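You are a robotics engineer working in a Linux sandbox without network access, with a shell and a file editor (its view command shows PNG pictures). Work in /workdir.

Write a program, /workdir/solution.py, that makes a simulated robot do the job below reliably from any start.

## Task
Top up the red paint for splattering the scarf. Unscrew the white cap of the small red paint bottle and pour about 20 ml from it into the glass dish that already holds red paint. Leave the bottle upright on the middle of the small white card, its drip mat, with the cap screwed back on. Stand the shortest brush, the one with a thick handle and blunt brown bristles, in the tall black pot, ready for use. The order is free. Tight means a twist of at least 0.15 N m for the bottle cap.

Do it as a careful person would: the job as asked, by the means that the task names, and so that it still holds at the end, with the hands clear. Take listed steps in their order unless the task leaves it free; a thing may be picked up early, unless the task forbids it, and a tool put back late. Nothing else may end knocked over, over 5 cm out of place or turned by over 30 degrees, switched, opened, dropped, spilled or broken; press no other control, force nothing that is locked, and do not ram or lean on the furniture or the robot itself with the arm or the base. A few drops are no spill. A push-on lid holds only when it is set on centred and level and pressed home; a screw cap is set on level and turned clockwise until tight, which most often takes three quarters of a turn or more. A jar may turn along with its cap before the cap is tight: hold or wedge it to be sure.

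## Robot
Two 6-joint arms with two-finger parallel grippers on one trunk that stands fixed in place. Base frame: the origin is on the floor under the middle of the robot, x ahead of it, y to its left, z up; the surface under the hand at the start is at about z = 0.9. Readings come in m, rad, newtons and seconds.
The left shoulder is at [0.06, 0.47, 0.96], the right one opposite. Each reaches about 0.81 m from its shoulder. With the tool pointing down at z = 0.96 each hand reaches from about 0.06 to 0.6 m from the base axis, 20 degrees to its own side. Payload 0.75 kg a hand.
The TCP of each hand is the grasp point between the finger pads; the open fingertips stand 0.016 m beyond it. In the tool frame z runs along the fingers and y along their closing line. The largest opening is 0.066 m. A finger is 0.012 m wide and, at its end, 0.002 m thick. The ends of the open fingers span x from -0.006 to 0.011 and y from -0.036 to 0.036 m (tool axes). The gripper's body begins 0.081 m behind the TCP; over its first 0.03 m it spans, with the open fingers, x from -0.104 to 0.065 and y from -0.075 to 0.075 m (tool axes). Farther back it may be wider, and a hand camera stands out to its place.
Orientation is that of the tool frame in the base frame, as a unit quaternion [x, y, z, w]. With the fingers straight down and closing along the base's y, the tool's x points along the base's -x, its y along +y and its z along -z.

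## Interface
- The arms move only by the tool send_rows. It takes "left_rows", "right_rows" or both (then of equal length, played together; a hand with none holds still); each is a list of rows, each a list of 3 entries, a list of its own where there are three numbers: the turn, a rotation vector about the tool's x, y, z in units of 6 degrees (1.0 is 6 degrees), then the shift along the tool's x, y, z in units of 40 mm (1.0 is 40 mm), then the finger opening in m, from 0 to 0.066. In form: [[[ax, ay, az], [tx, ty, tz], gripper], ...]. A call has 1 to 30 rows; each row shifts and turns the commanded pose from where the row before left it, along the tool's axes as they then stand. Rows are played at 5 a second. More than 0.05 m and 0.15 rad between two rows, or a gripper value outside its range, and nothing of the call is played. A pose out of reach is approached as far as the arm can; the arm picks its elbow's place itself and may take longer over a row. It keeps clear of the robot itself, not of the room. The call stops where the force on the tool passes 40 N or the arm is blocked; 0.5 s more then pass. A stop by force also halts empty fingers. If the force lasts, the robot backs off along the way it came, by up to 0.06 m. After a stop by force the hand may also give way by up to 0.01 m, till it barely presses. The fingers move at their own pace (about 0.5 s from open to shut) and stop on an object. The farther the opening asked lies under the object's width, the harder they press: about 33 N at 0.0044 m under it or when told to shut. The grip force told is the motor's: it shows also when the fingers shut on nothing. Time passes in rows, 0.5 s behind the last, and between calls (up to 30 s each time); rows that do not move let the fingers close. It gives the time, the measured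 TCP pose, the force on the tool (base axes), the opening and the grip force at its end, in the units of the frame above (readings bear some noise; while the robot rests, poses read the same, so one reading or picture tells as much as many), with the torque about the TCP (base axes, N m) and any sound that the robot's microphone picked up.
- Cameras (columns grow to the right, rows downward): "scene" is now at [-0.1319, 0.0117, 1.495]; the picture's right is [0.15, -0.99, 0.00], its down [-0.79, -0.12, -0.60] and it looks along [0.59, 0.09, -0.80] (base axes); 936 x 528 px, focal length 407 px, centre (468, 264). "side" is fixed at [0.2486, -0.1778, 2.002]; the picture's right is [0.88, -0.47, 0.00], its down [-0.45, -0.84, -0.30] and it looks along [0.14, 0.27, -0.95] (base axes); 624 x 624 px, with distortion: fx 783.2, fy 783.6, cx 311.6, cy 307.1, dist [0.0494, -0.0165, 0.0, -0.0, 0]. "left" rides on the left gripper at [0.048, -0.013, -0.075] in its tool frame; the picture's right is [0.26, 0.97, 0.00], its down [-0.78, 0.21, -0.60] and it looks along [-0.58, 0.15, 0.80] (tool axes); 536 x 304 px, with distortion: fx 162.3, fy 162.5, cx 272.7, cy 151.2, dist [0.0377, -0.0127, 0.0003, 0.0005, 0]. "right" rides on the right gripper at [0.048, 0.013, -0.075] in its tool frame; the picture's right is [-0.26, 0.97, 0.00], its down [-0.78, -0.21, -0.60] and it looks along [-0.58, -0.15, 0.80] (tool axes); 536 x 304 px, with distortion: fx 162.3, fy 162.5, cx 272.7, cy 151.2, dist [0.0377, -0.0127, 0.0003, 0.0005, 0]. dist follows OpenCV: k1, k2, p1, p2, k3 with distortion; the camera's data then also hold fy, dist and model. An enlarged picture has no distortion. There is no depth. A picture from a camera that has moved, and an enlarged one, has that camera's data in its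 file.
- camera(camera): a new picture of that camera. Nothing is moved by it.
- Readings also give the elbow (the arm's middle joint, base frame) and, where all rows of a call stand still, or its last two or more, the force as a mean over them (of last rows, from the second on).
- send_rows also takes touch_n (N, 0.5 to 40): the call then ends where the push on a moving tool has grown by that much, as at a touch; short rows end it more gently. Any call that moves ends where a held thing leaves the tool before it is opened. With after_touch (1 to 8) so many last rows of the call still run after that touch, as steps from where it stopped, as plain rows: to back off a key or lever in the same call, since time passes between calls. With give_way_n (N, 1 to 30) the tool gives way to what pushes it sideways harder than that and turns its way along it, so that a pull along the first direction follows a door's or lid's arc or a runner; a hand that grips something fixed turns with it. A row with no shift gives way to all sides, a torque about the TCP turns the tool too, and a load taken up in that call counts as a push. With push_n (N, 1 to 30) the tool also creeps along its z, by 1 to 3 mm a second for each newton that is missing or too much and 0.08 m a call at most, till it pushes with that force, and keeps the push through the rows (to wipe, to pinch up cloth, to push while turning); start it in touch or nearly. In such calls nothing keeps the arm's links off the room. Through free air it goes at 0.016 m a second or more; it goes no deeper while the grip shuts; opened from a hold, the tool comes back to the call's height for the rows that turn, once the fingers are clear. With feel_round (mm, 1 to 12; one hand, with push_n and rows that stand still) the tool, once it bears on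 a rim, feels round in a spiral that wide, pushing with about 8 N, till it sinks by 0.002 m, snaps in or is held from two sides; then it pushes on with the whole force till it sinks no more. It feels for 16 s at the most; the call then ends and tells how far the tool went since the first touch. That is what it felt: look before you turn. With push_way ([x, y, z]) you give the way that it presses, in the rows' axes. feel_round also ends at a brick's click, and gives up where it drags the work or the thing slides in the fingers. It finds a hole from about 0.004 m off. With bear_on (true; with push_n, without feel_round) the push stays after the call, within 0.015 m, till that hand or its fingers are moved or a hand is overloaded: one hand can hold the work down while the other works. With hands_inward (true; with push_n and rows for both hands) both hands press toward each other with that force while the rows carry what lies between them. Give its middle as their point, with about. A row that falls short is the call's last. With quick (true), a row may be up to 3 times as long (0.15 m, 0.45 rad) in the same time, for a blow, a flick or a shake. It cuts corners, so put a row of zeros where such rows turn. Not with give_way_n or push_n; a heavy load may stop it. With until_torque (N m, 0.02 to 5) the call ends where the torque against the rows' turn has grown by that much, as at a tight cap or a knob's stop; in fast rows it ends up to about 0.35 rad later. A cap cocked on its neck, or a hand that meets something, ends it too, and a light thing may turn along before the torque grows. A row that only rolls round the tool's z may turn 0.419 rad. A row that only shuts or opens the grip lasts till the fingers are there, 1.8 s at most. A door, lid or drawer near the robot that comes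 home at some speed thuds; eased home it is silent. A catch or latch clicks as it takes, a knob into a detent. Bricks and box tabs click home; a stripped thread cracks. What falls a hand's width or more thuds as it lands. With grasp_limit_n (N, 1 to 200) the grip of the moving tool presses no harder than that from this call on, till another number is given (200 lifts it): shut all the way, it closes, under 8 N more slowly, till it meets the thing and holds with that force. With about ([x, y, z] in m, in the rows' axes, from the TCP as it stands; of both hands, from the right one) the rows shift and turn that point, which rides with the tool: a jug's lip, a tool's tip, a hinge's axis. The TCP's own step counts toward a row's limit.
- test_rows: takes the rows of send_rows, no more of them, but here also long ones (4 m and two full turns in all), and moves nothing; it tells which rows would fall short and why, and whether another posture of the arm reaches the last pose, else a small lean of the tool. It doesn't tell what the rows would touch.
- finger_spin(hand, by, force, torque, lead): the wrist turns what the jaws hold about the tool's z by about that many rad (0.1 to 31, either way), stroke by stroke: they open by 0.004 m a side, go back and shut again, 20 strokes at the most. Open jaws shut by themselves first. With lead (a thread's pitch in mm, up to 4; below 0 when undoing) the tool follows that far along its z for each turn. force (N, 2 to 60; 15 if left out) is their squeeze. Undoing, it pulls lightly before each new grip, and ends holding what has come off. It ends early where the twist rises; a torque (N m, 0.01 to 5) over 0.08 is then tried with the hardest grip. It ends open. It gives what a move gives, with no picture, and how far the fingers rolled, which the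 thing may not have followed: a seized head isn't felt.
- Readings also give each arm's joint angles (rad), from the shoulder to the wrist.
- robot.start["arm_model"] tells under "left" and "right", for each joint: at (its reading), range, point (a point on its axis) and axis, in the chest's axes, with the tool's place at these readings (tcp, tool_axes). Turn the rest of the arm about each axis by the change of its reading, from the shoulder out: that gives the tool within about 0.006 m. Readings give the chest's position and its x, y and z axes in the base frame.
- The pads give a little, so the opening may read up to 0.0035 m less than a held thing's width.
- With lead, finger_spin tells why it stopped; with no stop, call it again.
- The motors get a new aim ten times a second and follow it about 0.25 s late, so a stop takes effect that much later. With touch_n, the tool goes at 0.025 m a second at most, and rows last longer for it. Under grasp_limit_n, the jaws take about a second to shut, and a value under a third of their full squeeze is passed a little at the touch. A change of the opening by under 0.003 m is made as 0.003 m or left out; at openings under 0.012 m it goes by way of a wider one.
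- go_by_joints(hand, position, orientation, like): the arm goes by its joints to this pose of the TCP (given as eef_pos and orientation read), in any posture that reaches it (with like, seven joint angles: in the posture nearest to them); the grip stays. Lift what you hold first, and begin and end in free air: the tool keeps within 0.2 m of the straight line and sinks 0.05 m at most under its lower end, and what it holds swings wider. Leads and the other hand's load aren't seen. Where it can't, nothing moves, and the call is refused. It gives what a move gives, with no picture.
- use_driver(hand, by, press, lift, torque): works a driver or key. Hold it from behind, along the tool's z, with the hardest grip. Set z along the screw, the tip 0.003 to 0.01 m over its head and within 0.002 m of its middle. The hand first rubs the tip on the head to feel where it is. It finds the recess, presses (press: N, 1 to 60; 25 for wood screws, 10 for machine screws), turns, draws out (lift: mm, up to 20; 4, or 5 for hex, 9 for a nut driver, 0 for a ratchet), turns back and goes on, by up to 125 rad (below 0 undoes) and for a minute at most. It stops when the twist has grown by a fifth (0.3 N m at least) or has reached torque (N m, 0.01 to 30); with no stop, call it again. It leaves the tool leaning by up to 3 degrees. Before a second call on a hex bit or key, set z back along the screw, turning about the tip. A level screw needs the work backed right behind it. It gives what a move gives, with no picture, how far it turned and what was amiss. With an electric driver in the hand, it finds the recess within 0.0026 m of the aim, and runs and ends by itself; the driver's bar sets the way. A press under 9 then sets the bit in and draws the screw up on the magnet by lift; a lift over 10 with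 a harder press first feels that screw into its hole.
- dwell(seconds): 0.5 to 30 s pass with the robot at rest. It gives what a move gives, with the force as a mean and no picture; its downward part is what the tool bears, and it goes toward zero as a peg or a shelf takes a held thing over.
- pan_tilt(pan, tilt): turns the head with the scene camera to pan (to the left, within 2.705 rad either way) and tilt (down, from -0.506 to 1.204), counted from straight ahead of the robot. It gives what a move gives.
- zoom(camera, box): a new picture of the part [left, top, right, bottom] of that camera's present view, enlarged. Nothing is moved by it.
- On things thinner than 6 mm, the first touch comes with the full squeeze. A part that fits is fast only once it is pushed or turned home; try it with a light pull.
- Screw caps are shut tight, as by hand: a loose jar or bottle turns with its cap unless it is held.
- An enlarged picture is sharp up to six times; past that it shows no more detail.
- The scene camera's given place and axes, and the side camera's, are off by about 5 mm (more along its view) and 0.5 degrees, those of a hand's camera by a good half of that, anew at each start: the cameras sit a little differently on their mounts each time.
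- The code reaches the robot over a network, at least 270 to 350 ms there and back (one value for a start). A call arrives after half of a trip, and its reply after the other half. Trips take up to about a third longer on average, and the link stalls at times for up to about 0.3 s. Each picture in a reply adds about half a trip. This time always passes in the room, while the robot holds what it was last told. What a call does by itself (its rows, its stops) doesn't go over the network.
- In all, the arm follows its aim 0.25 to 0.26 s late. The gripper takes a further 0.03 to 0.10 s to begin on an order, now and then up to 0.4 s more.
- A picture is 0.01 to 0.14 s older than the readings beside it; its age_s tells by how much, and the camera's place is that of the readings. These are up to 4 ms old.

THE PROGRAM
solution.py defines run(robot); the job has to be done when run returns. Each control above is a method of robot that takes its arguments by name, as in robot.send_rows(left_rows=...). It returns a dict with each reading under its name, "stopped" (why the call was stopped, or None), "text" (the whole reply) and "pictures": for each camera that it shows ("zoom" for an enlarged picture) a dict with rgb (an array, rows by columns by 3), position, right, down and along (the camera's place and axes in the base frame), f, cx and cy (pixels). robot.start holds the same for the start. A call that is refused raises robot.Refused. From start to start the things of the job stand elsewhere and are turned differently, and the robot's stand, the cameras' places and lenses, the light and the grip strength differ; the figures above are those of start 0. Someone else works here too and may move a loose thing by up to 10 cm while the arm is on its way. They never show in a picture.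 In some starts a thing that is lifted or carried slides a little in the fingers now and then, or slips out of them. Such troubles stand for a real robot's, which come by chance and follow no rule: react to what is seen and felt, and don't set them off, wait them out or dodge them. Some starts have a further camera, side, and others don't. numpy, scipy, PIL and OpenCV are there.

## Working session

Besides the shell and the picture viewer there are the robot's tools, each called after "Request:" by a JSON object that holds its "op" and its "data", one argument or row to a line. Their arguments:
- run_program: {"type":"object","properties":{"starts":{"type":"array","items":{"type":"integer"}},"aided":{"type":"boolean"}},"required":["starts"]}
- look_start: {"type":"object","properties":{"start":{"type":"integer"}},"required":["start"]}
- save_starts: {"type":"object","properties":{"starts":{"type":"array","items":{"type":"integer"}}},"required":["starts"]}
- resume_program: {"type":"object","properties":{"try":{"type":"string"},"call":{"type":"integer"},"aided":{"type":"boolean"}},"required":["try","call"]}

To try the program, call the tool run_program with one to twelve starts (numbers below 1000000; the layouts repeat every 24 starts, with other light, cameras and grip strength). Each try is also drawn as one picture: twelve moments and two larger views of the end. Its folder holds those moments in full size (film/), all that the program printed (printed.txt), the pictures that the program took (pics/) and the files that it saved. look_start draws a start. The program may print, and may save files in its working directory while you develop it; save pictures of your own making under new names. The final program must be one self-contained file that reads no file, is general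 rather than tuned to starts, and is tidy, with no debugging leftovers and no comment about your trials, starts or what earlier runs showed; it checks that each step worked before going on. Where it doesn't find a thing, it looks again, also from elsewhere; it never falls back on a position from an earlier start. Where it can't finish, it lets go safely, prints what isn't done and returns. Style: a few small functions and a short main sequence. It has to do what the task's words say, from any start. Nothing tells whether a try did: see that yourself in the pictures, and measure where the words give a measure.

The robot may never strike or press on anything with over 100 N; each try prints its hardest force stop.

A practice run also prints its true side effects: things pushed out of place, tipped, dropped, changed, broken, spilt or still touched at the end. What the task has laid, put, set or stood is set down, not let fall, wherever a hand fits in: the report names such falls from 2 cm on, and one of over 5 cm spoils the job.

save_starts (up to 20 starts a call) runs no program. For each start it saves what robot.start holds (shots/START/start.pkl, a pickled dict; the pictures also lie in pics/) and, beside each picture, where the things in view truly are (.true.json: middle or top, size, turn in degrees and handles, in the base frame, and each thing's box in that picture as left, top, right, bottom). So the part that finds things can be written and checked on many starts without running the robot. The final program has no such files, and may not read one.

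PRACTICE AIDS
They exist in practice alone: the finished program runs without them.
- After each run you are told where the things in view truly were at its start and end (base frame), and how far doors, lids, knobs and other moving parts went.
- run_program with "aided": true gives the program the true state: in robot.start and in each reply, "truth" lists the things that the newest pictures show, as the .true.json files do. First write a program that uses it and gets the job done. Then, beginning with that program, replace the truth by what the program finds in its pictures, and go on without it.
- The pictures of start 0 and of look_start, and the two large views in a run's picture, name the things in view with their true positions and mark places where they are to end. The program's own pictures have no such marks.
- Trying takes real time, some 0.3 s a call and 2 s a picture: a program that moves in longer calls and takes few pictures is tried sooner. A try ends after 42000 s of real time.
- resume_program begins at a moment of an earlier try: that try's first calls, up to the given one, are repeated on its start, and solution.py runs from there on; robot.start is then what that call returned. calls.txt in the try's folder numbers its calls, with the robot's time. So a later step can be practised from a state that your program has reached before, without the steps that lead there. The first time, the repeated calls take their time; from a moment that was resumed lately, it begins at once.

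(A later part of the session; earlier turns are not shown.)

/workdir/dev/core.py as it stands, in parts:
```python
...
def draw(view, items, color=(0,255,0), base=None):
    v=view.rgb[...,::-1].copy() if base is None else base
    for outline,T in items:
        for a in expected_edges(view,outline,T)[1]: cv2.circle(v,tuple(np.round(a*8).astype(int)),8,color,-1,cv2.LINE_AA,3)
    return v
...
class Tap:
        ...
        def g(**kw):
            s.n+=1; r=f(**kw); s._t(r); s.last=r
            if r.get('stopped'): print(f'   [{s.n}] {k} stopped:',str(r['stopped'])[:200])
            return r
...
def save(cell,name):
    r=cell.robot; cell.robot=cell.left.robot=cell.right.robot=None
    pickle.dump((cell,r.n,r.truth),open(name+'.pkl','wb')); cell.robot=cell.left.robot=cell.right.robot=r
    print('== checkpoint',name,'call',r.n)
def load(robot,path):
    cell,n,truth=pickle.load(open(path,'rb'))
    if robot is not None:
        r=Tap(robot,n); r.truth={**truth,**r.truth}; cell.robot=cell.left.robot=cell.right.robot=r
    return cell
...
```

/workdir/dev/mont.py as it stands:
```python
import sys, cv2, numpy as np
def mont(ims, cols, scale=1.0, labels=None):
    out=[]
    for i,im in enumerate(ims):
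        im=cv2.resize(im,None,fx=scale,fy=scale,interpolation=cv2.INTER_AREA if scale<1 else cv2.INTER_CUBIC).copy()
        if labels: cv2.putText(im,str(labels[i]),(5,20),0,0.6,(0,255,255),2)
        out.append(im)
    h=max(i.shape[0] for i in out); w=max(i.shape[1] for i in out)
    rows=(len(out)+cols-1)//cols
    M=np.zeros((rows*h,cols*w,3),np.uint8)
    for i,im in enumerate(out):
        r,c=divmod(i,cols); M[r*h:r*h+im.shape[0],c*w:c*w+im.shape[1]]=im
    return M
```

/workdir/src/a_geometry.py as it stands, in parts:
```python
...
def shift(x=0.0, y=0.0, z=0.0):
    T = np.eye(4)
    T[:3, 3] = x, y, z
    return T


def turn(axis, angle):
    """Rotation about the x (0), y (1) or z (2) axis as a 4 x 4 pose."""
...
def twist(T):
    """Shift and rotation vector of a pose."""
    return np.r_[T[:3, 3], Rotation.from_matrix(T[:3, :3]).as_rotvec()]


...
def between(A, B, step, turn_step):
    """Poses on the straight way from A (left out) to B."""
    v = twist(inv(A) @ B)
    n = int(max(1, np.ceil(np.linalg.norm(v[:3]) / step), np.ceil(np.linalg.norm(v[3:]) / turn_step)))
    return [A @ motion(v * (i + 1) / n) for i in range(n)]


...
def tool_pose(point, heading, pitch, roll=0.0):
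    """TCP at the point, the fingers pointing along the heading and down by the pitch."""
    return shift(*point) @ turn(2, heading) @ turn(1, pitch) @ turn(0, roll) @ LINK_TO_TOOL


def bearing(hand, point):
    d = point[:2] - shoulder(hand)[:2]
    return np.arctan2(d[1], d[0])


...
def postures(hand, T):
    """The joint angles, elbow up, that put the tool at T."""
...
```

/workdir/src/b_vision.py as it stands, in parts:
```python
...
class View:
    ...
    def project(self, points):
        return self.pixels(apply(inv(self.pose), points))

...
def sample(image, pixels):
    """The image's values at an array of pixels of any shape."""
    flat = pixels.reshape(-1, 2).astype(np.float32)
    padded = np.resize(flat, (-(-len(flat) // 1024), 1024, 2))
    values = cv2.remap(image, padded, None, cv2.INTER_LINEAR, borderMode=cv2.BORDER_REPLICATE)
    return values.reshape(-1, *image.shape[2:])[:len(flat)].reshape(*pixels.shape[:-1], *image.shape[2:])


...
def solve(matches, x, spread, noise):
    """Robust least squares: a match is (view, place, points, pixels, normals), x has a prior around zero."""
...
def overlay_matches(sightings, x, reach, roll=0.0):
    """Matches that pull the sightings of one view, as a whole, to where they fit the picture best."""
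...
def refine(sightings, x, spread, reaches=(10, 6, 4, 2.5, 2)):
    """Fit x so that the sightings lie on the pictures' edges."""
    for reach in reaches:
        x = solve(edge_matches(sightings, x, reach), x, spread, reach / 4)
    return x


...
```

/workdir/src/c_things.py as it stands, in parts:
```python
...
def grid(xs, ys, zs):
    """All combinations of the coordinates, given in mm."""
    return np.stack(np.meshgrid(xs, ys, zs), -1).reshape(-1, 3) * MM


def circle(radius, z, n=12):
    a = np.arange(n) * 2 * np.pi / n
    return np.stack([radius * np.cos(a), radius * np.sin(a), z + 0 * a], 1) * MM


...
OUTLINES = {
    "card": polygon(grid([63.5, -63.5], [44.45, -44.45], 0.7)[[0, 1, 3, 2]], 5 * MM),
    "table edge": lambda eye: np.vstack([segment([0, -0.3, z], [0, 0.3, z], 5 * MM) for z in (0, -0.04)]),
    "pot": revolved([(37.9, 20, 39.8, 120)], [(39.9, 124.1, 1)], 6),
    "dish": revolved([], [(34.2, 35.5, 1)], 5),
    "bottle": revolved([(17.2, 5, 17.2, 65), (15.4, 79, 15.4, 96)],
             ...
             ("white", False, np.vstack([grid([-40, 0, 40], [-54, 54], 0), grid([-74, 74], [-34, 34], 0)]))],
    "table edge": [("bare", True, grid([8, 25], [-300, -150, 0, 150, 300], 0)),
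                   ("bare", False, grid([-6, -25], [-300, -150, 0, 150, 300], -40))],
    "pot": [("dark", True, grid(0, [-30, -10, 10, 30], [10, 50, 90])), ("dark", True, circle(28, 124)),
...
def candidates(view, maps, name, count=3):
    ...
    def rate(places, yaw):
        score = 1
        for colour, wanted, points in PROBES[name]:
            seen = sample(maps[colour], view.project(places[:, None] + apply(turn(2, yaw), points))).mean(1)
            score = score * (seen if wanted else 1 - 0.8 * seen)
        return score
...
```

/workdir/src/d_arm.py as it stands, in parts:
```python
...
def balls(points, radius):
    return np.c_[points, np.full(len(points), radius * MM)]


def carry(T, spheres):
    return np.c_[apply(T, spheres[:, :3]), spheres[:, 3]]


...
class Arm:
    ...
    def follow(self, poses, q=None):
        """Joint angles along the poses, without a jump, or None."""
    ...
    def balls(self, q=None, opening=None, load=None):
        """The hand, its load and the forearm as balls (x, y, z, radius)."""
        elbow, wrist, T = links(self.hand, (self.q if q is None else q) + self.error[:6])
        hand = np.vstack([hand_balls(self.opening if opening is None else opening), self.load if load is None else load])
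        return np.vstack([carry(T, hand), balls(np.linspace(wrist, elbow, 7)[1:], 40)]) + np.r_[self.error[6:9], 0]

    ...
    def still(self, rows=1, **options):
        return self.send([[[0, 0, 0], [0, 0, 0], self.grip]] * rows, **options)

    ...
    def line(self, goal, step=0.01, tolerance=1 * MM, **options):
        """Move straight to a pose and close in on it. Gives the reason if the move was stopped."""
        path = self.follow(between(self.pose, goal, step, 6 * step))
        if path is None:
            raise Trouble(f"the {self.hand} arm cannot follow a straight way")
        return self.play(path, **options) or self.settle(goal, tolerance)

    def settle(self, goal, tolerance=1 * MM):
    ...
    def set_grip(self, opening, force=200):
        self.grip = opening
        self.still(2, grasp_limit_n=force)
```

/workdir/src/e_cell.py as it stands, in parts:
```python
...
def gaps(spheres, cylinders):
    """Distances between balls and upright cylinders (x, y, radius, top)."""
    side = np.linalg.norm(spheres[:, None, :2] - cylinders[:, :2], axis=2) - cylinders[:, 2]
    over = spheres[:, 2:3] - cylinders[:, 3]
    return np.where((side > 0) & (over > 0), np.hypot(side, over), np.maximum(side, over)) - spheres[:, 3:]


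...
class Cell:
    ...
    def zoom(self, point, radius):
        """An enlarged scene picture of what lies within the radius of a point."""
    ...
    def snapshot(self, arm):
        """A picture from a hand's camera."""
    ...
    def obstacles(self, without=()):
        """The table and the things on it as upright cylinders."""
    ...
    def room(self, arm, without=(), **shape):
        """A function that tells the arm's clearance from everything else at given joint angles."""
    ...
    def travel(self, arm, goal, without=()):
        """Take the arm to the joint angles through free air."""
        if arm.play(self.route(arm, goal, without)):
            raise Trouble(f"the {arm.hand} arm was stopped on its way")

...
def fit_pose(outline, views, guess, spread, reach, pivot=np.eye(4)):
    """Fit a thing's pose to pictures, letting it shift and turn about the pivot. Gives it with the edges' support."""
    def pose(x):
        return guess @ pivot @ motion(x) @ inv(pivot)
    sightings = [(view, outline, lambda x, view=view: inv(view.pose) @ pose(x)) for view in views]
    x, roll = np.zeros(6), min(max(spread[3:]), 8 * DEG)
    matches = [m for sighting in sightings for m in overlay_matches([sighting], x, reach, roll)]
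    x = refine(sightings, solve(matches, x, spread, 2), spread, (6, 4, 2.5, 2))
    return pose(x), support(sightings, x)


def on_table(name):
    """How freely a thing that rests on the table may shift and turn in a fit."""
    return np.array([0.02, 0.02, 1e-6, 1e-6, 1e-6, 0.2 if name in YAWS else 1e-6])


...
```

Request:
{"op": "run_program", "data": {
  "starts": [0,1,2,3,4,5,6,7,8,9,10,11],
  "aided": true
}}

```text
start 0: the program ran to its end; ended at 185 s after 77 calls; force stops 0; side effects: none; picture: runs/012_start0/film.png
truly, at the start (base frame, m): paint bottle middle [0.501, 0.1, 0.948], turned -90.0 degrees; red paint dish middle [0.494, 0.255, 0.918], turned 154.0 degrees; blank gift card middle [0.425, 0.11, 0.9], turned 0.0 degrees; stencil brush middle [0.272, 0.103, 0.907], turned 101.0 degrees; brush pot middle [0.448, -0.097, 0.962], turned -63.0 degrees; bottle cap middle [0.502, 0.1, 0.988], turned -90.0 degrees
truly, at the end (base frame, m): paint bottle middle [0.501, 0.1, 0.948], turned -90.0 degrees; red paint dish middle [0.494, 0.255, 0.918], turned 154.0 degrees; blank gift card middle [0.425, 0.11, 0.9], turned 0.0 degrees; stencil brush middle [0.272, 0.103, 0.907], turned 101.0 degrees; brush pot middle [0.448, -0.097, 0.962], turned -63.0 degrees
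fit 0.82 13
{'card': [7.2, 1.6], 'pot': [4.3, 2.9], 'dish': [2.2, 1.3], 'bottle': [4.0, 2.4], 'brush': [3.2, -0.0]}
edge [ 0.2484 -0.4459  0.9    -0.      0.      0.0056] 73
== checkpoint cal call 77

start 1: the program ran to its end; ended at 183 s after 73 calls; force stops 0; side effects: none; picture: runs/012_start1/film.png
truly, at the start (base frame, m): paint bottle middle [0.501, -0.1, 0.948], turned -90.0 degrees; red paint dish middle [0.369, 0.02, 0.918], turned -17.0 degrees; blank gift card middle [0.425, -0.09, 0.9], turned 0.0 degrees; stencil brush middle [0.336, -0.234, 0.907], turned -80.0 degrees; brush pot middle [0.443, -0.308, 0.962], turned 169.0 degrees; bottle cap middle [0.502, -0.1, 0.988], turned -90.0 degrees; yellow paint dish middle [0.631, -0.262, 0.918], turned 70.0 degrees
truly, at the end (base frame, m): paint bottle middle [0.501, -0.1, 0.948], turned -90.0 degrees; red paint dish middle [0.369, 0.02, 0.918], turned -17.0 degrees; blank gift card middle [0.425, -0.09, 0.9], turned 0.0 degrees; stencil brush middle [0.336, -0.234, 0.907], turned -80.0 degrees; brush pot middle [0.443, -0.308, 0.962], turned 169.0 degrees
fit 0.86 13
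{'card': [2.7, -0.8], 'pot': [2.5, -0.7], 'dish': [3.1, -0.7], 'bottle': [4.0, -1.2], 'brush': [2.3, 0.9]}
edge [ 0.2436 -0.398   0.9    -0.      0.     -0.003 ] 77
== checkpoint cal call 73

start 2: the program ran to its end; ended at 176 s after 74 calls; force stops 0; side effects: none; picture: runs/012_start2/film.png
truly, at the start (base frame, m): paint bottle middle [0.501, 0.0, 0.948], turned -90.0 degrees; red paint dish middle [0.442, 0.129, 0.918], turned -6.0 degrees; blank gift card middle [0.425, 0.01, 0.9], turned 0.0 degrees; stencil brush middle [0.307, 0.02, 0.907], turned -57.0 degrees; brush pot middle [0.452, -0.152, 0.962], turned -10.0 degrees
truly, at the end (base frame, m): paint bottle middle [0.501, 0.0, 0.948], turned -90.0 degrees; red paint dish middle [0.442, 0.129, 0.918], turned -6.0 degrees; blank gift card middle [0.425, 0.01, 0.9], turned 0.0 degrees; stencil brush middle [0.307, 0.02, 0.907], turned -57.0 degrees; brush pot middle [0.452, -0.152, 0.962], turned -10.0 degrees
fit 0.89 12
{'card': [3.4, -5.1], 'pot': [2.6, -4.8], 'dish': [4.6, -5.9], 'bottle': [4.7, -5.7], 'brush': [3.1, -3.4]}
edge [ 0.2422 -0.4501  0.9    -0.      0.     -0.0072] 57
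== checkpoint cal call 74

start 3: the program ran to its end; ended at 189 s after 75 calls; force stops 0; side effects: none; picture: runs/012_start3/film.png
truly, at the start (base frame, m): paint bottle middle [0.501, 0.1, 0.948], turned -90.0 degrees; red paint dish middle [0.508, 0.249, 0.918], turned 75.0 degrees; blank gift card middle [0.425, 0.11, 0.9], turned 0.0 degrees; stencil brush middle [0.385, -0.101, 0.907], turned 84.0 degrees; brush pot middle [0.485, -0.062, 0.962], turned 82.0 degrees; test sheet middle [0.66, 0.46, 0.9], its own corners [[0.56, 0.612, 0.9], [0.55, 0.315, 0.9], [0.76, 0.308, 0.9], [0.77, 0.605, 0.902]], 100% lying open
truly, at the end (base frame, m): paint bottle middle [0.501, 0.1, 0.948], turned -90.0 degrees; red paint dish middle [0.508, 0.249, 0.918], turned 75.0 degrees; blank gift card middle [0.425, 0.11, 0.9], turned 0.0 degrees; stencil brush middle [0.385, -0.101, 0.907], turned 84.0 degrees; brush pot middle [0.485, -0.062, 0.962], turned 82.0 degrees
fit 0.84 11
{'card': [-0.4, -8.7], 'pot': [-1.2, -8.9], 'dish': [1.1, -9.7], 'bottle': [0.9, -9.1], 'brush': [-2.6, -8.4]}
edge [ 0.2357 -0.4501  0.9    -0.      0.     -0.0104] 43
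== checkpoint cal call 75

start 4: the program ran to its end; ended at 194 s after 77 calls; force stops 0; side effects: none; picture: runs/012_start4/film.png
truly, at the start (base frame, m): paint bottle middle [0.501, 0.1, 0.948], turned -90.0 degrees; red paint dish middle [0.571, 0.157, 0.918], turned -167.0 degrees; blank gift card middle [0.425, 0.11, 0.9], turned 0.0 degrees; stencil brush middle [0.327, -0.108, 0.907], turned 80.0 degrees; brush pot middle [0.478, -0.041, 0.962], turned -53.0 degrees; bottle cap middle [0.502, 0.1, 0.988], turned -90.0 degrees
truly, at the end (base frame, m): paint bottle middle [0.501, 0.1, 0.948], turned -90.0 degrees; red paint dish middle [0.571, 0.157, 0.918], turned -167.0 degrees; blank gift card middle [0.425, 0.11, 0.9], turned 0.0 degrees; stencil brush middle [0.327, -0.108, 0.907], turned 80.0 degrees; brush pot middle [0.478, -0.041, 0.962], turned -53.0 degrees
fit 0.81 11
{'card': [5.4, -1.9], 'pot': [5.8, -1.3], 'dish': [5.6, -2.6], 'bottle': [6.6, -1.7], 'brush': [5.2, -1.5]}
edge [ 0.2461 -0.398   0.9    -0.      0.     -0.0026] 29
== checkpoint cal call 77

start 5: the program ran to its end; ended at 184 s after 74 calls; force stops 0; side effects: none; picture: runs/012_start5/film.png
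truly, at the start (base frame, m): paint bottle middle [0.501, -0.1, 0.948], turned -90.0 degrees; red paint dish middle [0.455, 0.106, 0.918], turned -177.0 degrees; blank gift card middle [0.425, -0.09, 0.9], turned 0.0 degrees; stencil brush middle [0.286, -0.13, 0.907], turned -91.0 degrees; brush pot middle [0.606, -0.131, 0.962], turned 43.0 degrees; bottle cap middle [0.502, -0.1, 0.988], turned -90.0 degrees
truly, at the end (base frame, m): paint bottle middle [0.501, -0.1, 0.948], turned -90.0 degrees; red paint dish middle [0.455, 0.106, 0.918], turned -177.0 degrees; blank gift card middle [0.425, -0.09, 0.9], turned 0.0 degrees; stencil brush middle [0.286, -0.13, 0.907], turned -91.0 degrees; brush pot middle [0.606, -0.131, 0.962], turned 43.0 degrees
fit 0.86 11
{'card': [0.9, 0.1], 'pot': [1.4, 0.5], 'dish': [0.5, -0.5], 'bottle': [2.1, 0.1], 'brush': [1.0, 0.7]}
edge [ 0.2438 -0.45    0.9    -0.      0.      0.0025] 89
== checkpoint cal call 74

start 6: the program ran to its end; ended at 180 s after 75 calls; force stops 0; side effects: none; picture: runs/012_start6/film.png
truly, at the start (base frame, m): paint bottle middle [0.501, 0.0, 0.948], turned -90.0 degrees; red paint dish middle [0.399, 0.151, 0.918], turned 138.0 degrees; blank gift card middle [0.425, 0.01, 0.9], turned 0.0 degrees; stencil brush middle [0.307, -0.007, 0.907], turned 69.0 degrees; brush pot middle [0.438, -0.14, 0.962], turned -79.0 degrees
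truly, at the end (base frame, m): paint bottle middle [0.501, 0.0, 0.948], turned -90.0 degrees; red paint dish middle [0.399, 0.151, 0.918], turned 138.0 degrees; blank gift card middle [0.425, 0.01, 0.9], turned 0.0 degrees; stencil brush middle [0.307, -0.007, 0.907], turned 69.0 degrees; brush pot middle [0.438, -0.14, 0.962], turned -79.0 degrees
fit 0.84 12
{'card': [-7.0, 2.8], 'pot': [-5.6, 3.5], 'dish': [-7.9, 2.3], 'bottle': [-5.7, 3.5], 'brush': [-7.5, 2.3]}
edge [ 0.2162 -0.4501  0.9    -0.     -0.      0.0072] 76
== checkpoint cal call 75

start 7: the program ran to its end; ended at 204 s after 77 calls; force stops 0; side effects: none; picture: runs/012_start7/film.png
truly, at the start (base frame, m): paint bottle middle [0.551, -0.1, 0.948], turned -90.0 degrees; red paint dish middle [0.444, 0.075, 0.918], turned -58.0 degrees; blank gift card middle [0.475, -0.09, 0.9], turned 0.0 degrees; stencil brush middle [0.373, -0.268, 0.907], turned 47.0 degrees; brush pot middle [0.526, -0.233, 0.962], turned 112.0 degrees; bottle cap middle [0.552, -0.1, 0.988], turned -90.0 degrees
truly, at the end (base frame, m): paint bottle middle [0.551, -0.1, 0.948], turned -90.0 degrees; red paint dish middle [0.444, 0.075, 0.918], turned -58.0 degrees; blank gift card middle [0.475, -0.09, 0.9], turned 0.0 degrees; stencil brush middle [0.373, -0.268, 0.907], turned 47.0 degrees; brush pot middle [0.526, -0.233, 0.962], turned 112.0 degrees
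fit 0.88 12
{'card': [1.9, 5.2], 'pot': [3.4, 6.0], 'dish': [0.8, 4.2], 'bottle': [3.2, 5.7], 'brush': [3.1, 4.9]}
edge [ 0.2968 -0.3979  0.9    -0.      0.      0.0082] 19
== checkpoint cal call 77

start 8: the program ran to its end; ended at 183 s after 75 calls; force stops 0; side effects: none; picture: runs/012_start8/film.png
truly, at the start (base frame, m): paint bottle middle [0.501, 0.0, 0.948], turned -90.0 degrees; red paint dish middle [0.492, 0.179, 0.918], turned -104.0 degrees; blank gift card middle [0.425, 0.01, 0.9], turned 0.0 degrees; stencil brush middle [0.324, -0.17, 0.907], turned -162.0 degrees; brush pot middle [0.494, -0.13, 0.962], turned -163.0 degrees
truly, at the end (base frame, m): paint bottle middle [0.501, 0.0, 0.948], turned -90.0 degrees; red paint dish middle [0.492, 0.179, 0.918], turned -104.0 degrees; blank gift card middle [0.425, 0.01, 0.9], turned 0.0 degrees; stencil brush middle [0.324, -0.17, 0.907], turned -162.0 degrees; brush pot middle [0.494, -0.13, 0.962], turned -163.0 degrees
fit 0.85 12
{'card': [7.9, -1.7], 'pot': [6.7, -1.3], 'dish': [8.7, -2.7], 'bottle': [8.6, -2.0], 'brush': [9.0, 0.4]}
edge [ 0.2482 -0.4501  0.9    -0.      0.     -0.0041] 43
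== checkpoint cal call 75

start 9: the program ran to its end; ended at 192 s after 76 calls; force stops 0; side effects: none; picture: runs/012_start9/film.png
truly, at the start (base frame, m): paint bottle middle [0.601, -0.15, 0.948], turned -90.0 degrees; red paint dish middle [0.568, 0.05, 0.918], turned -84.0 degrees; blank gift card middle [0.525, -0.14, 0.9], turned 0.0 degrees; stencil brush middle [0.529, -0.193, 0.907], turned -177.0 degrees; brush pot middle [0.583, -0.344, 0.962], turned 6.0 degrees; bottle cap middle [0.602, -0.15, 0.988], turned -90.0 degrees
truly, at the end (base frame, m): paint bottle middle [0.601, -0.15, 0.948], turned -90.0 degrees; red paint dish middle [0.568, 0.05, 0.918], turned -84.0 degrees; blank gift card middle [0.525, -0.14, 0.9], turned 0.0 degrees; stencil brush middle [0.529, -0.193, 0.907], turned -177.0 degrees; brush pot middle [0.583, -0.344, 0.962], turned 6.0 degrees
fit 0.86 12
{'card': [-0.1, -0.4], 'pot': [1.3, -0.5], 'dish': [0.0, -0.5], 'bottle': [1.7, -0.5], 'brush': [1.9, -0.4]}
edge [ 0.3396 -0.3259  0.9     0.     -0.      0.0058] 11
== checkpoint cal call 76

start 10: the program ran to its end; ended at 202 s after 79 calls; force stops 0; side effects: none; picture: runs/012_start10/film.png
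truly, at the start (base frame, m): paint bottle middle [0.501, -0.1, 0.948], turned -90.0 degrees; red paint dish middle [0.414, 0.039, 0.918], turned -77.0 degrees; blank gift card middle [0.425, -0.09, 0.9], turned 0.0 degrees; stencil brush middle [0.313, -0.252, 0.907], turned -16.0 degrees; brush pot middle [0.626, -0.147, 0.962], turned -14.0 degrees; bottle cap middle [0.502, -0.1, 0.988], turned -90.0 degrees
truly, at the end (base frame, m): paint bottle middle [0.501, -0.1, 0.948], turned -90.0 degrees; red paint dish middle [0.414, 0.039, 0.918], turned -77.0 degrees; blank gift card middle [0.425, -0.09, 0.9], turned 0.0 degrees; stencil brush middle [0.313, -0.252, 0.907], turned -16.0 degrees; brush pot middle [0.626, -0.147, 0.962], turned -14.0 degrees
fit 0.85 12
{'card': [-0.4, -2.1], 'pot': [-0.6, -1.8], 'dish': [-0.2, -2.9], 'bottle': [0.5, -2.2], 'brush': [-0.1, -1.4]}
edge [ 0.2418 -0.346   0.9    -0.      0.      0.0006] 99
== checkpoint cal call 79

start 11: the program ran to its end; ended at 198 s after 81 calls; force stops 0; side effects: none; picture: runs/012_start11/film.png
truly, at the start (base frame, m): paint bottle middle [0.501, 0.1, 0.948], turned -90.0 degrees; red paint dish middle [0.366, 0.21, 0.918], turned 168.0 degrees; blank gift card middle [0.425, 0.11, 0.9], turned 0.0 degrees; stencil brush middle [0.316, -0.032, 0.907], turned -43.0 degrees; brush pot middle [0.613, 0.052, 0.962], turned 104.0 degrees; bottle cap middle [0.502, 0.1, 0.988], turned -90.0 degrees
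truly, at the end (base frame, m): paint bottle middle [0.501, 0.1, 0.948], turned -90.0 degrees; red paint dish middle [0.366, 0.21, 0.918], turned 168.0 degrees; blank gift card middle [0.425, 0.11, 0.9], turned 0.0 degrees; stencil brush middle [0.316, -0.032, 0.907], turned -43.0 degrees; brush pot middle [0.613, 0.052, 0.962], turned 104.0 degrees
fit 0.88 12
{'card': [2.1, -0.3], 'pot': [2.6, 0.1], 'dish': [2.4, -0.5], 'bottle': [3.2, 0.0], 'brush': [1.7, 1.3]}
edge [ 0.2438 -0.394   0.9    -0.      0.     -0.0008] 96
== checkpoint cal call 81
```

```bash
cd /workdir; ls runs/012_start6/pics | tail -22 | tr '\n' ' '; cat > dev/t5.py <<'E'
from core import *
from mont import mont
ims=[]
for s in (0,4,5,6,9,11):
    c=load(None,f'runs/012_start{s}/cal.pkl'); v=c.mid; b=v.blockers; v.blockers=b[:0]
    im=draw(v,[(OUTLINES[n],inv(v.pose)@p) for n,p in c.places.items()])
    for a in v.project(np.c_[c.clutter[:,:2],np.full(len(c.clutter),TABLE)]): cv2.circle(im,tuple(a.astype(int)),2,(0,0,255),-1)
    ims.append(im)
cv2.imwrite('dev/m.png',mont(ims,2,.9))
E
python dev/t5.py
```

```text
076_right.json 076_right.png 081_right.json 081_right.png 085_zoom.json 085_zoom.png 087_zoom.json 087_zoom.png 088_zoom.json 088_zoom.png 089_zoom.json 089_zoom.png 090_zoom.json 090_zoom.png 091_zoom.json 091_zoom.png 092_zoom.json 092_zoom.png 093_zoom.json 093_zoom.png 094_zoom.json 094_zoom.png 
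```

View /workdir/dev/m.png

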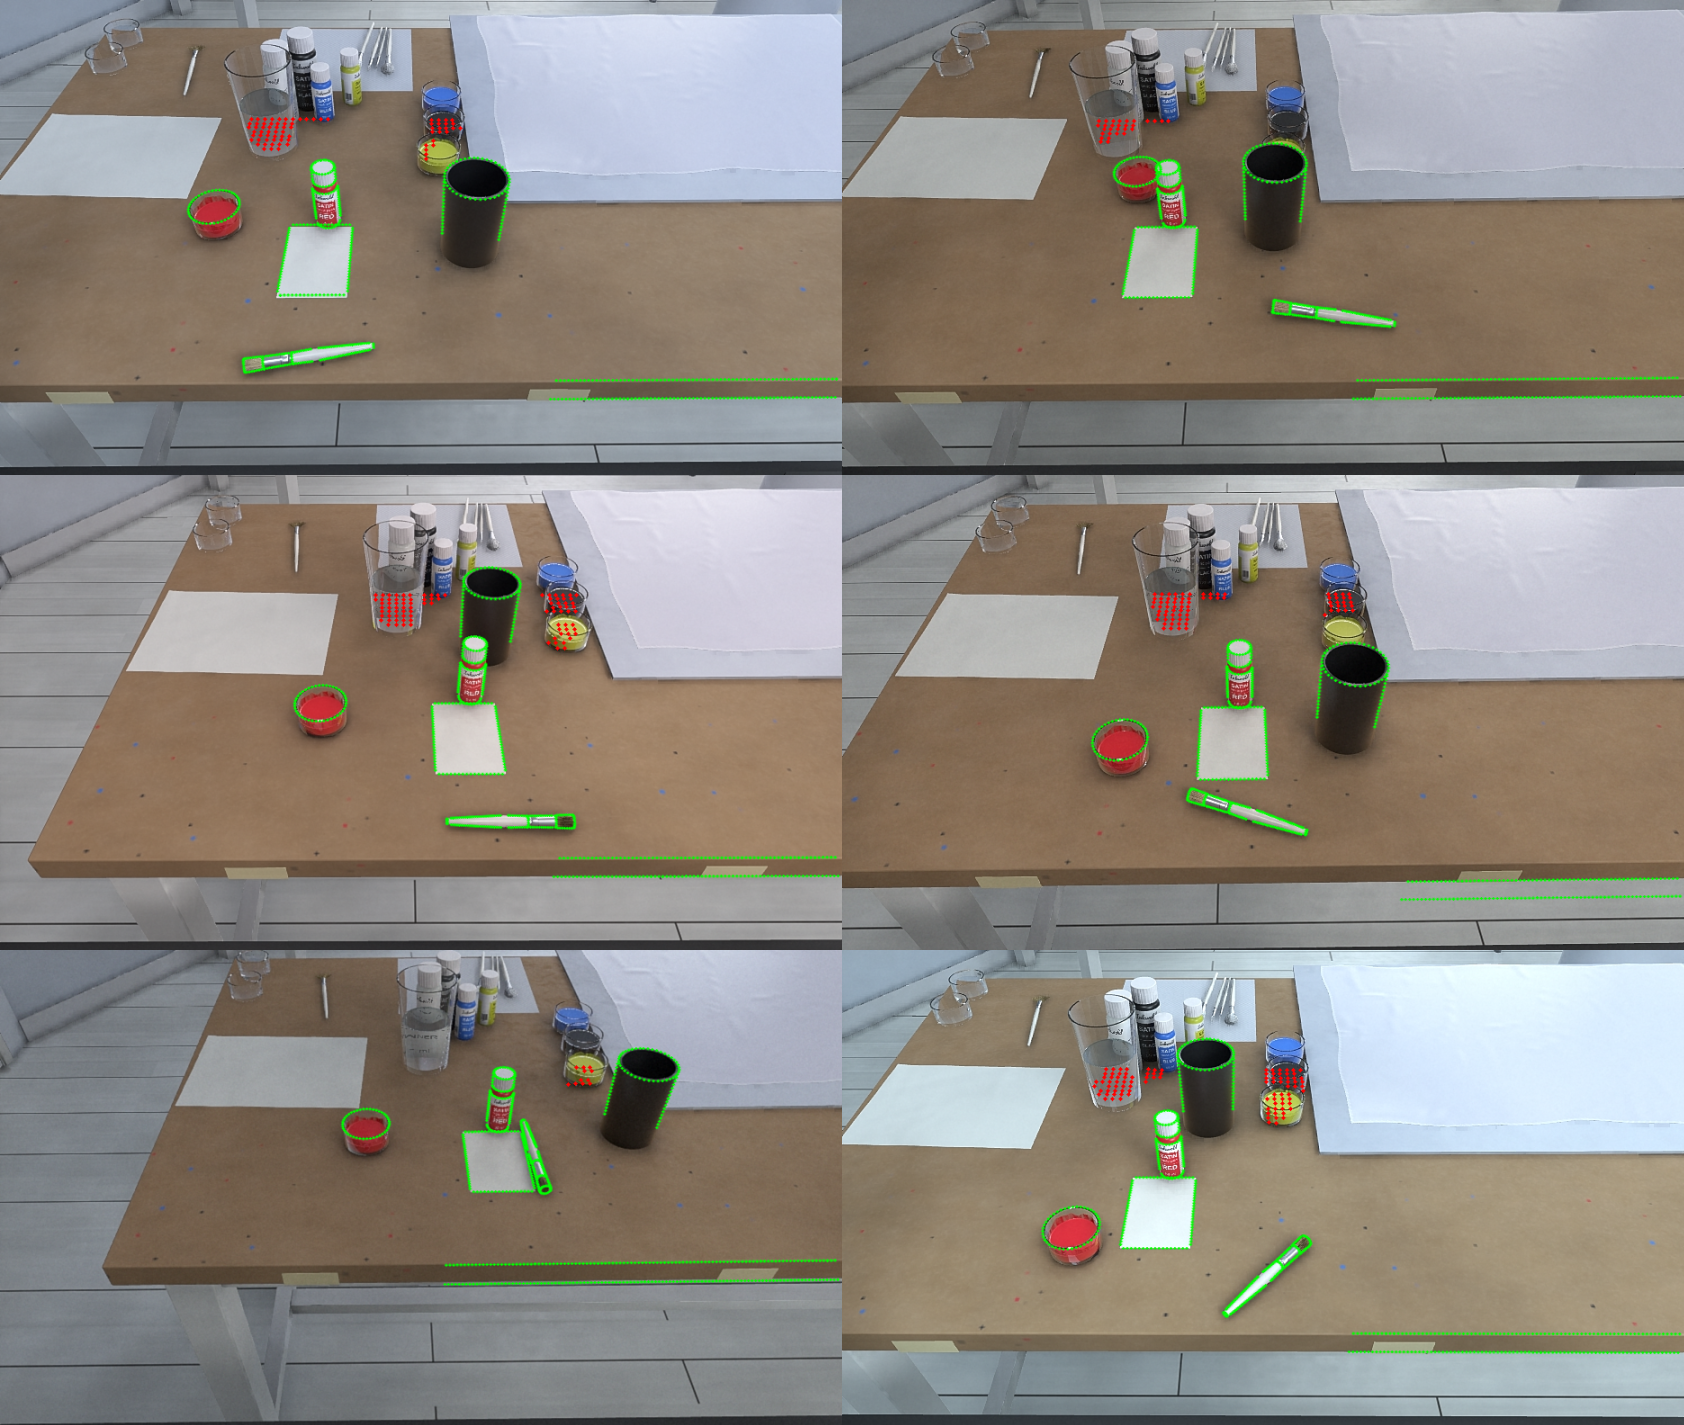

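```bash
cd /workdir; cat > dev/t6.py <<'E'
from core import *
for s in range(12):
    c=load(None,f'runs/012_start{s}/cal.pkl'); v=c.mid
    xs=np.arange(.19,.37,.0005); P=np.stack(np.meshgrid(xs,np.arange(-.15,.05,.002),[TABLE]),-1)[:,:,0]
    lab=sample(v.lab,v.project(P)).mean(0); g=np.linalg.norm(lab[4:]-lab[:-4],axis=1); x=xs[2:-2]
    i=g.argmax(); m=(x>x[i]+.01)&(x<x[i]+.03); j=np.flatnonzero(m)[g[m].argmax()]
    e=v.pose[:3,3]; t=(x[j]-e[0])/(x[i]-e[0])*(e[2]-TABLE)-(e[2]-TABLE)
    print(s,x[i].round(4),x[j].round(4),round(t,4),(c.places['card'][0,3]-x[j]).round(4),g[i].round(),g[j].round())
E
python dev/t6.py
```

```text
0 0.223 0.244 0.0367 0.1882 32.0 19.0
1 0.222 0.2425 0.0364 0.1852 36.0 20.0
2 0.2225 0.243 0.0361 0.1854 34.0 19.0
3 0.2175 0.2375 0.0362 0.1871 36.0 18.0
4 0.224 0.2445 0.0361 0.1859 28.0 17.0
5 0.22 0.241 0.0367 0.1849 40.0 22.0
6 0.2135 0.233 0.0354 0.185 40.0 19.0
7 0.1955 0.2095 0.0272 0.2674 36.0 1.0
8 0.227 0.2475 0.0353 0.1854 40.0 18.0
9 0.2115 0.234 0.0411 0.2909 34.0 0.0
10 0.219 0.2395 0.0362 0.1851 43.0 21.0
11 0.2215 0.242 0.0362 0.1851 33.0 24.0
```

```bash
cd /workdir; python - <<'E'
s=open('src/c_things.py').read()
s=s.replace("for z in (0, -0.04)]","for z in (0, -0.036)]")
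s=s.replace("grid([8, 25], [-300, -150, 0, 150, 300], 0)","grid([-12, 5, 25], [-300, -150, 0, 150, 300], 0)")
s=s.replace("grid([-6, -25], [-300, -150, 0, 150, 300], -40)","grid([-4, -25], [-300, -150, 0, 150, 300], -36)")
s=s.replace("        score = 1\n","        score = 1 - 0.02 * abs(places[:, 1])\n")
open('src/c_things.py','w').write(s)
s=open('src/e_cell.py').read()
s=s.replace('''    matches = [m for sighting in sightings for m in overlay_matches([sighting], x, reach, roll)]
    x = refine(sightings, solve(matches, x, spread, 2), spread, (6, 4, 2.5, 2))
''','''    for share in (1, 0.4):
        matches = [m for sighting in sightings for m in overlay_matches([sighting], x, reach * share, roll * share)]
        x = refine(sightings, solve(matches, x, spread, 2), spread, (7, 4, 2.5, 2))
''')
open('src/e_cell.py','w').write(s)
E
cat > src/f_moves.py <<'E'
# ---------------------------------------------------------------- choosing poses, picking and placing

AMPLE = 0.03


def ease(q):
    """How far a posture is from stretch, a straight wrist and the joints' ends, on the scale of a clearance."""
    ends = min((q - JOINT_LOW).min(), (JOINT_HIGH - q).min())
    return AMPLE * min((q[2] - 0.55) / 0.5, (abs(q[4]) - 0.12) / 0.35, (ends - 0.03) / 0.3)


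def merit(values):
    """A worst-case score, with the mean as a tie-breaker."""
    values = np.minimum(values, AMPLE)
    return values.min() + 0.2 * values.mean()


def best_way(cell, arm, ways, without=(), **shape):
    """Of several ways (lists of poses) the roomiest one: its score, itself and the joint angles at its start."""
    clearance, best = cell.room(arm, without, **shape), (0, None, None)
    for way in ways:
        for q in arm.postures(way[0]):
            path = arm.follow([T for a, b in zip(way, way[1:]) for T in between(a, b, 0.03, 0.2)], q)
            if path is None or abs(q[3]) > 1.9:
                continue
            eases = [ease(p) for p in [q] + path]
            if merit(eases + [AMPLE] * len(eases)) > best[0]:
                score = merit(eases + [clearance(p) for p in [q] + path]) - 1e-3 * (abs(q[3]) + 0.3 * abs(q[5]))
                best = max(best, (score, way, q), key=lambda b: b[0])
    return best


def above(T, height):
    return shift(z=height) @ T


def behind(T, distance):
    return T @ shift(z=-distance)


def look_at(cell, arm, name, reach=30):
    """Locate a thing that rests on the table with a hand's camera, near where it is thought to be."""
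    place, held = fit_pose(OUTLINES[name], [cell.snapshot(arm)], cell.places[name], on_table(name), reach)
    print("   look", name, (twist(inv(cell.places[name]) @ place) * 1e3).round(1), round(held, 2))
    if held > 0.5:
        cell.places[name] = place
    return held > 0.5


def held_pose(cell, arm, outline, in_hand, hand_camera=True):
    """Where a held thing sits in the tool's frame, seen anew. It can only have slid along the finger pads."""
    views = [cell.snapshot(arm)] * hand_camera + [cell.zoom(arm.pose[:3, 3], 0.09)]
    spread = np.array([0.008, 0.0005, 0.008, 0.005, 0.15, 0.005])
    pose, held = fit_pose(outline, views, arm.pose @ in_hand, spread, 30, inv(in_hand))
    print("   held", (twist(inv(arm.pose) @ pose @ inv(in_hand)) * 1e3).round(1), round(held, 2))
    return inv(arm.pose) @ pose, held


E
cat > src/g_bottle.py <<'E'
# ---------------------------------------------------------------- the bottle

BOTTLE_BALLS = balls(grid(0, 0, [18, 34, 50, 66, 82]), 18)
CAP_GRIP, BODY_GRIP = 0.089, 0.04


def cap_grips(arm, place, pitch, roll):
    """Tool poses that hold the cap of a bottle standing at the place."""
    point = place[:3, 3] + UP * CAP_GRIP
    return [tool_pose(point, bearing(arm.hand, point) + off, pitch, roll) for off in np.arange(-60, 61, 15) * DEG]


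def plan_carry(cell, target):
    """The arm and the ways by which to take the bottle by its cap and stand it at the target."""
    plans = []
    for arm in cell.arms:
        for pitch in np.array([80, 65, 50, 35]) * DEG:
            for roll in (0, np.pi):
                grips = cap_grips(arm, cell.places["bottle"], pitch, roll)
                take = best_way(cell, arm, [[behind(T, 0.07), T, above(T, 0.04)] for T in grips], ["bottle"], opening=0.056)
                grips = cap_grips(arm, target, pitch, roll)
                put = best_way(cell, arm, [[above(T, 0.04), T, behind(T, 0.07)] for T in grips], ["bottle"], opening=0.056)
                plans.append((min(take[0], put[0]) + 0.002 * pitch, arm, take, put))
    return max(plans, key=lambda plan: plan[0])


def body_grip(place, heading):
    return tool_pose(place[:3, 3] + UP * BODY_GRIP, heading, 0.03, np.pi)


def plan_work_spot(cell):
    """A free spot near the table's edge where the left hand can hold the body and the right one turn the cap."""
    edge, plans = cell.places["table edge"], []
    for y in np.arange(-0.2, 0.06, 0.02):
        spot = shift(*(edge @ shift(0.04, y - edge[1, 3]))[:3, 3])
        ways = [[behind(T, 0.06), T] for T in (body_grip(spot, heading) for heading in np.arange(-40, 11, 10) * DEG)]
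        hold = best_way(cell, cell.left, ways, ["bottle"], opening=OPEN)
        top = tool_pose(spot[:3, 3] + UP * CAP_GRIP, 0, np.pi / 2)
        spin = best_way(cell, cell.right, [[above(top, 0.08), top]], ["bottle"], opening=OPEN)
        free = gaps(carry(spot, BOTTLE_BALLS + [0, 0, 0, 0.02]), cell.obstacles(["bottle"])[1:]).min()
        plans.append((min(hold[0], spin[0], free) + 0.3 * (hold[0] + spin[0]), spot, hold))
        print(round(y,2),hold[0],spin[0],free,hold[2])
    return max(plans, key=lambda plan: plan[0])


E
cat > dev/t7.py <<'E'
from core import *
import time
c=load(None,'runs/012_start1/cal.pkl')
print(tool_pose([0,0,0],0,0,0))
t=time.time(); s,spot,hold=plan_work_spot(c); print(s,spot[:3,3],time.time()-t)
s,arm,take,put=plan_carry(c,spot); print(s,arm.hand,take[0],take[2],put[0],put[2],take[1][1],time.time()-t)
E
python dev/t7.py
```

```text
[[ 0.  0.  1.  0.]
 [ 0.  1.  0.  0.]
 [-1.  0.  0.  0.]
 [ 0.  0.  0.  1.]]
-0.2 0.015427876347727224 0.0356786927888993 0.0012222286914824396 [ 1.4952  0.8052  1.3906  1.1358 -0.9172  2.4198]
-0.18 0.015632174915131487 0.035668221073981994 -0.002591840514959927 [ 1.4926  0.7503  1.5037  1.0984 -0.9429  2.4831]
-0.16 0.0157587491733159 0.03565863282918027 -0.0044692688536213665 [ 1.5467  0.7944  1.4128  1.3031 -1.0909  2.351 ]
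-0.14 0.016246015691047458 0.03564983808201794 0.002450989829388718 [ 1.5837  0.8575  1.2834 -1.6796  1.3239 -0.9017]
-0.12 0.01761561518335517 0.03564175563393653 0.015304950633018052 [ 1.6038  0.9391  1.1165 -1.5615  1.4846 -1.0036]
-0.1 0.018300947513229412 0.0356343127381516 0.031220667678259137 [ 1.6056  0.8707  1.2562 -1.5694  1.4886 -0.9318]
-0.08 0.020104069559462 0.03562744453366339 0.04868223149737892 [ 1.6103  0.9589  1.076  -1.4788  1.6463 -1.0225]
-0.06 0.020871686562411194 0.033309399616774864 0.04524859173106642 [ 1.6123  0.888   1.2209 -1.4752  1.6441 -0.9485]
-0.04 0.020875120309810223 0.02495657111401628 0.03280386471083861 [ 1.6145  0.8255  1.3489 -1.4718  1.6422 -0.8829]
-0.02 0.020922974719829058 0.014085440087038726 0.022948872474450932 [ 1.6168  0.7689  1.4654 -1.4686  1.6405 -0.8231]
-0.0 0.02101464392579328 0 0.016542808033294637 [ 1.6193  0.7166  1.5731 -1.4653  1.6389 -0.7675]
0.02 0.021020694395005538 0 0.01434782660064568 [ 1.6221  0.6678  1.6742 -1.4619  1.6374 -0.7152]
0.04 0.021113601661329855 0 0.01667369264854361 [ 1.6251  0.6218  1.7699 -1.4584  1.6361 -0.6655]
0.03712601241616701 [ 0.2846 -0.0601  0.9   ] 0.2765676975250244
0.038213463356551514 right 0.03594453532895889 [0.6854 0.3417 1.1837 0.042  1.1508 0.0448] 0.035945417987610584 [1.0685 0.0664 1.6489 0.0391 0.9609 0.0516] [[-0.6979 -0.6381  0.3254  0.505 ]
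 [-0.5783  0.77    0.2697 -0.1012]
 [-0.4226  0.     -0.9063  0.989 ]
 [ 0.      0.      0.      1.    ]] 0.9438474178314209
```

```bash
cd /workdir; sed -i 's/heading, 0.03, np.pi)/heading, 0.03)/; /print(round(y,2)/d' src/g_bottle.py
cat > solution.py <<'E'
import sys; sys.path.insert(0,'/workdir/dev')
from core import *
def rep(cell,arm,tag):
    r=cell.robot; print(tag,r.n,'pos',(arm.pose[:3,3]*1e3).round(1),'open',arm.opening,r.last.get(arm.hand+'_grip_force'),'F',r.last.get(arm.hand+'_ft_force'))
def tr(cell):
    t=cell.robot.truth; print('   truth',[(t[n]['centre'],t[n]['yaw'],t[n]['tilt']) for n in('paint bottle','bottle cap') if n in t])
def run(robot):
    cell=load(robot,'/workdir/runs/012_start1/cal.pkl'); L,R=cell.arms
    s,spot,hold=plan_work_spot(cell); s,arm,take,put=plan_carry(cell,spot); print(arm.hand,spot[:3,3],hold[2])
    cell.travel(arm,take[2]); arm.set_grip(.056); arm.settle(take[1][0]); rep(cell,arm,'pre')
    old=cell.places['bottle']; look_at(cell,arm,'bottle'); d=cell.places['bottle']@inv(old)
    G=d@take[1][1]; n=cell.robot.n; arm.line(G); rep(cell,arm,'at'); print(twist(inv(G)@arm.pose)*1e3,cell.robot.n-n)
    cell.snapshot(arm); tr(cell)
    arm.set_grip(0,15); rep(cell,arm,'shut'); print(cell.robot.last['text'][:600])
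    arm.still(3); rep(cell,arm,'shut')
    ih=inv(arm.pose)@cell.places['bottle']; ih,_=held_pose(cell,arm,OUTLINES['bottle'],ih); tr(cell)
    arm.line(above(arm.pose,.04),tolerance=.01); rep(cell,arm,'up')
    ih,_=held_pose(cell,arm,OUTLINES['bottle'],ih); tr(cell)
    arm.load=carry(ih,BOTTLE_BALLS); cell.travel(arm,put[2],['bottle']); rep(cell,arm,'over')
    ih,_=held_pose(cell,arm,OUTLINES['bottle'],ih); tr(cell)
    B=put[1][1]@ih; G=spot@turn(2,np.arctan2(B[1,0],B[0,0]))@inv(ih)
    arm.line(above(G,.015),tolerance=.002); arm.line(above(G,.004)); rep(cell,arm,'near'); print(G[:3,3])
    for i in range(2):
        arm.still(4,push_n=3,push_way=(-arm.pose[2,:3]).tolist()); rep(cell,arm,'push'); print(cell.robot.last['text'][:300])
    cell.snapshot(arm); tr(cell)
    arm.load=arm.load[:0]; cell.places['bottle']=spot
    arm.set_grip(.05); rep(cell,arm,'open'); arm.line(behind(arm.pose,.07),tolerance=.01)
    look_at(cell,arm,'bottle'); tr(cell)
    cell.travel(L,hold[2]); L.settle(hold[1][0]); rep(cell,L,'pre'); print(L.q,hold[2])
    print(fit_pose(OUTLINES['bottle'],[cell.snapshot(L)],cell.places['bottle'],on_table('bottle'),30))
    L.line(body_grip(cell.places['bottle'],np.arctan2(*hold[1][1][1::-1,2]))); rep(cell,L,'at')
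    cell.snapshot(L); cell.zoom(L.pose[:3,3],.1); tr(cell)
    save(cell,'hold')
E
```

```text
(no output)
```

Request:
{"op": "resume_program", "data": {
  "try": "012_start1",
  "call": 73,
  "aided": true
}}

```text
start 1: the program ran to its end; ended at 293 s after 67 calls; force stops 0; side effects: none; picture: runs/013_start1/film.png
truly, at the start (base frame, m): paint bottle middle [0.501, -0.1, 0.948], turned -90.0 degrees; red paint dish middle [0.369, 0.02, 0.918], turned -17.0 degrees; blank gift card middle [0.425, -0.09, 0.9], turned 0.0 degrees; stencil brush middle [0.336, -0.234, 0.907], turned -80.0 degrees; brush pot middle [0.443, -0.308, 0.962], turned 169.0 degrees; bottle cap middle [0.502, -0.1, 0.988], turned -90.0 degrees; yellow paint dish middle [0.631, -0.262, 0.918], turned 70.0 degrees
truly, at the end (base frame, m): paint bottle middle [0.286, -0.074, 0.947], turned -69.0 degrees; red paint dish middle [0.369, 0.02, 0.918], turned -17.0 degrees; blank gift card middle [0.425, -0.09, 0.9], turned 0.0 degrees; stencil brush middle [0.336, -0.234, 0.907], turned -80.0 degrees; brush pot middle [0.443, -0.308, 0.962], turned 169.0 degrees; bottle cap middle [0.286, -0.074, 0.988], turned -69.0 degrees; yellow paint dish middle [0.631, -0.262, 0.918], turned 70.0 degrees; water glass middle [0.674, 0.005, 0.98], turned -90.0 degrees
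ight_eef_pos: [0.5012, -0.0999, 0.9924]
right_orientation: [-0.301, 0.925, 0.102, 0.209]
right_ft_force: [9.1, 6.3, 10.3]
right_mean force: [1.29, 1.6, 5.45]
right_moment: [-0.22, 0.35, 0.03]
right_opening: 0.0294
right_grip_force: 15.4
right_joint
shut 91 pos [ 504.6 -101.2  986.7] open 0.0294 15.7 F [5.0, 3.9, 8.7]
   held [-1.   0.5  0.5 -6.7 17.4  3.2] 0.92
   truth [([0.501, -0.099, 0.948], -90.0, 1), ([0.502, -0.099, 0.988], -90.0, 1)]
up 95 pos [ 504.  -102.3 1022. ] open 0.0292 15.4 F [-4.2, -4.7, -9.3]
   held [-0.2  0.3 -0.1 -3.7 -7.7  1.8] 0.9
   truth [([0.5, -0.1, 0.984], -90.0, 1), ([0.501, -0.099, 1.025], -90.0, 2)]
over 99 pos [ 282.9  -79.6 1029.1] open 0.0292 15.3 F [8.4, 13.8, 3.8]
   held [ 0.4 -0.2 -0.1 -1.2  1.8  0.6] 0.88
   truth [([0.279, -0.079, 0.988], -69.0, 1), ([0.279, -0.078, 1.029], -69.0, 1)]
near 109 pos [284.3 -81.3 990.4] open 0.0292 14.9 F [1.3, 1.9, -4.1]
[ 0.2843 -0.0814  0.9866]
push 110 pos [286.4 -78.5 991.5] open 0.0292 14.7 F [5.1, 10.2, 3.0]
time_s: 238.8
left_eef_pos: [0.2465, 0.5024, 1.1667]
left_orientation: [0.001, 1.0, -0.003, 0.012]
left_ft_force: [-0.7, -0.3, -0.5]
left_mean force: [0.29, 0.09, -0.05]
left_moment: [0.01, -0.01, 0.01]
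left_opening: 0.066
left_grip_force: 0.1
left_joint angles: [-0.183, -0.504, 0.0, 1.682, 0.012, 1
push 111 pos [286.8 -77.5 988. ] open 0.0292 14.9 F [4.3, 6.4, 7.8]
time_s: 240.5
left_eef_pos: [0.2465, 0.5024, 1.1667]
left_orientation: [0.001, 1.0, -0.003, 0.012]
left_ft_force: [-0.1, 0.7, 1.0]
left_mean force: [0.35, 0.13, 0.27]
left_moment: [0.0, 0.02, -0.02]
left_opening: 0.066
left_grip_force: 0.1
left_joint angles: [-0.183, -0.504, 0.0, 1.682, 0.012, 1.941
   truth [([0.285, -0.075, 0.948], -69.0, 2), ([0.284, -0.076, 0.988], -69.0, 2)]
open 114 pos [286.4 -77.4 987.7] open 0.0502 0.1 F [1.1, 3.0, 3.4]
   look bottle [5.1 7.1 0.  0.  0.  0. ] 0.94
   truth [([0.286, -0.074, 0.947], -69.0, 0), ([0.286, -0.074, 0.988], -69.0, 0)]
pre 128 pos [225.1 -70.8 945.6] open 0.066 0.0 F [2.1, 10.4, -2.2]
[ 1.607  0.808  1.374  1.566 -1.419 -0.867] [ 1.6075  0.81    1.3808  1.5656 -1.4154 -0.8676]
(array([[ 1.    ,  0.    ,  0.    ,  0.291 ],
       [-0.    ,  1.    , -0.    , -0.0745],
       [-0.    ,  0.    ,  1.    ,  0.9   ],
       [ 0.    ,  0.    ,  0.    ,  1.    ]]), np.float64(0.6428571428571429))
at 137 pos [288.5 -72.7 940.1] open 0.066 0.1 F [0.8, -0.8, -2.5]
   truth [([0.286, -0.074, 0.947], -69.0, 0), ([0.286, -0.074, 0.988], -69.0, 0)]
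== checkpoint hold call 140
```

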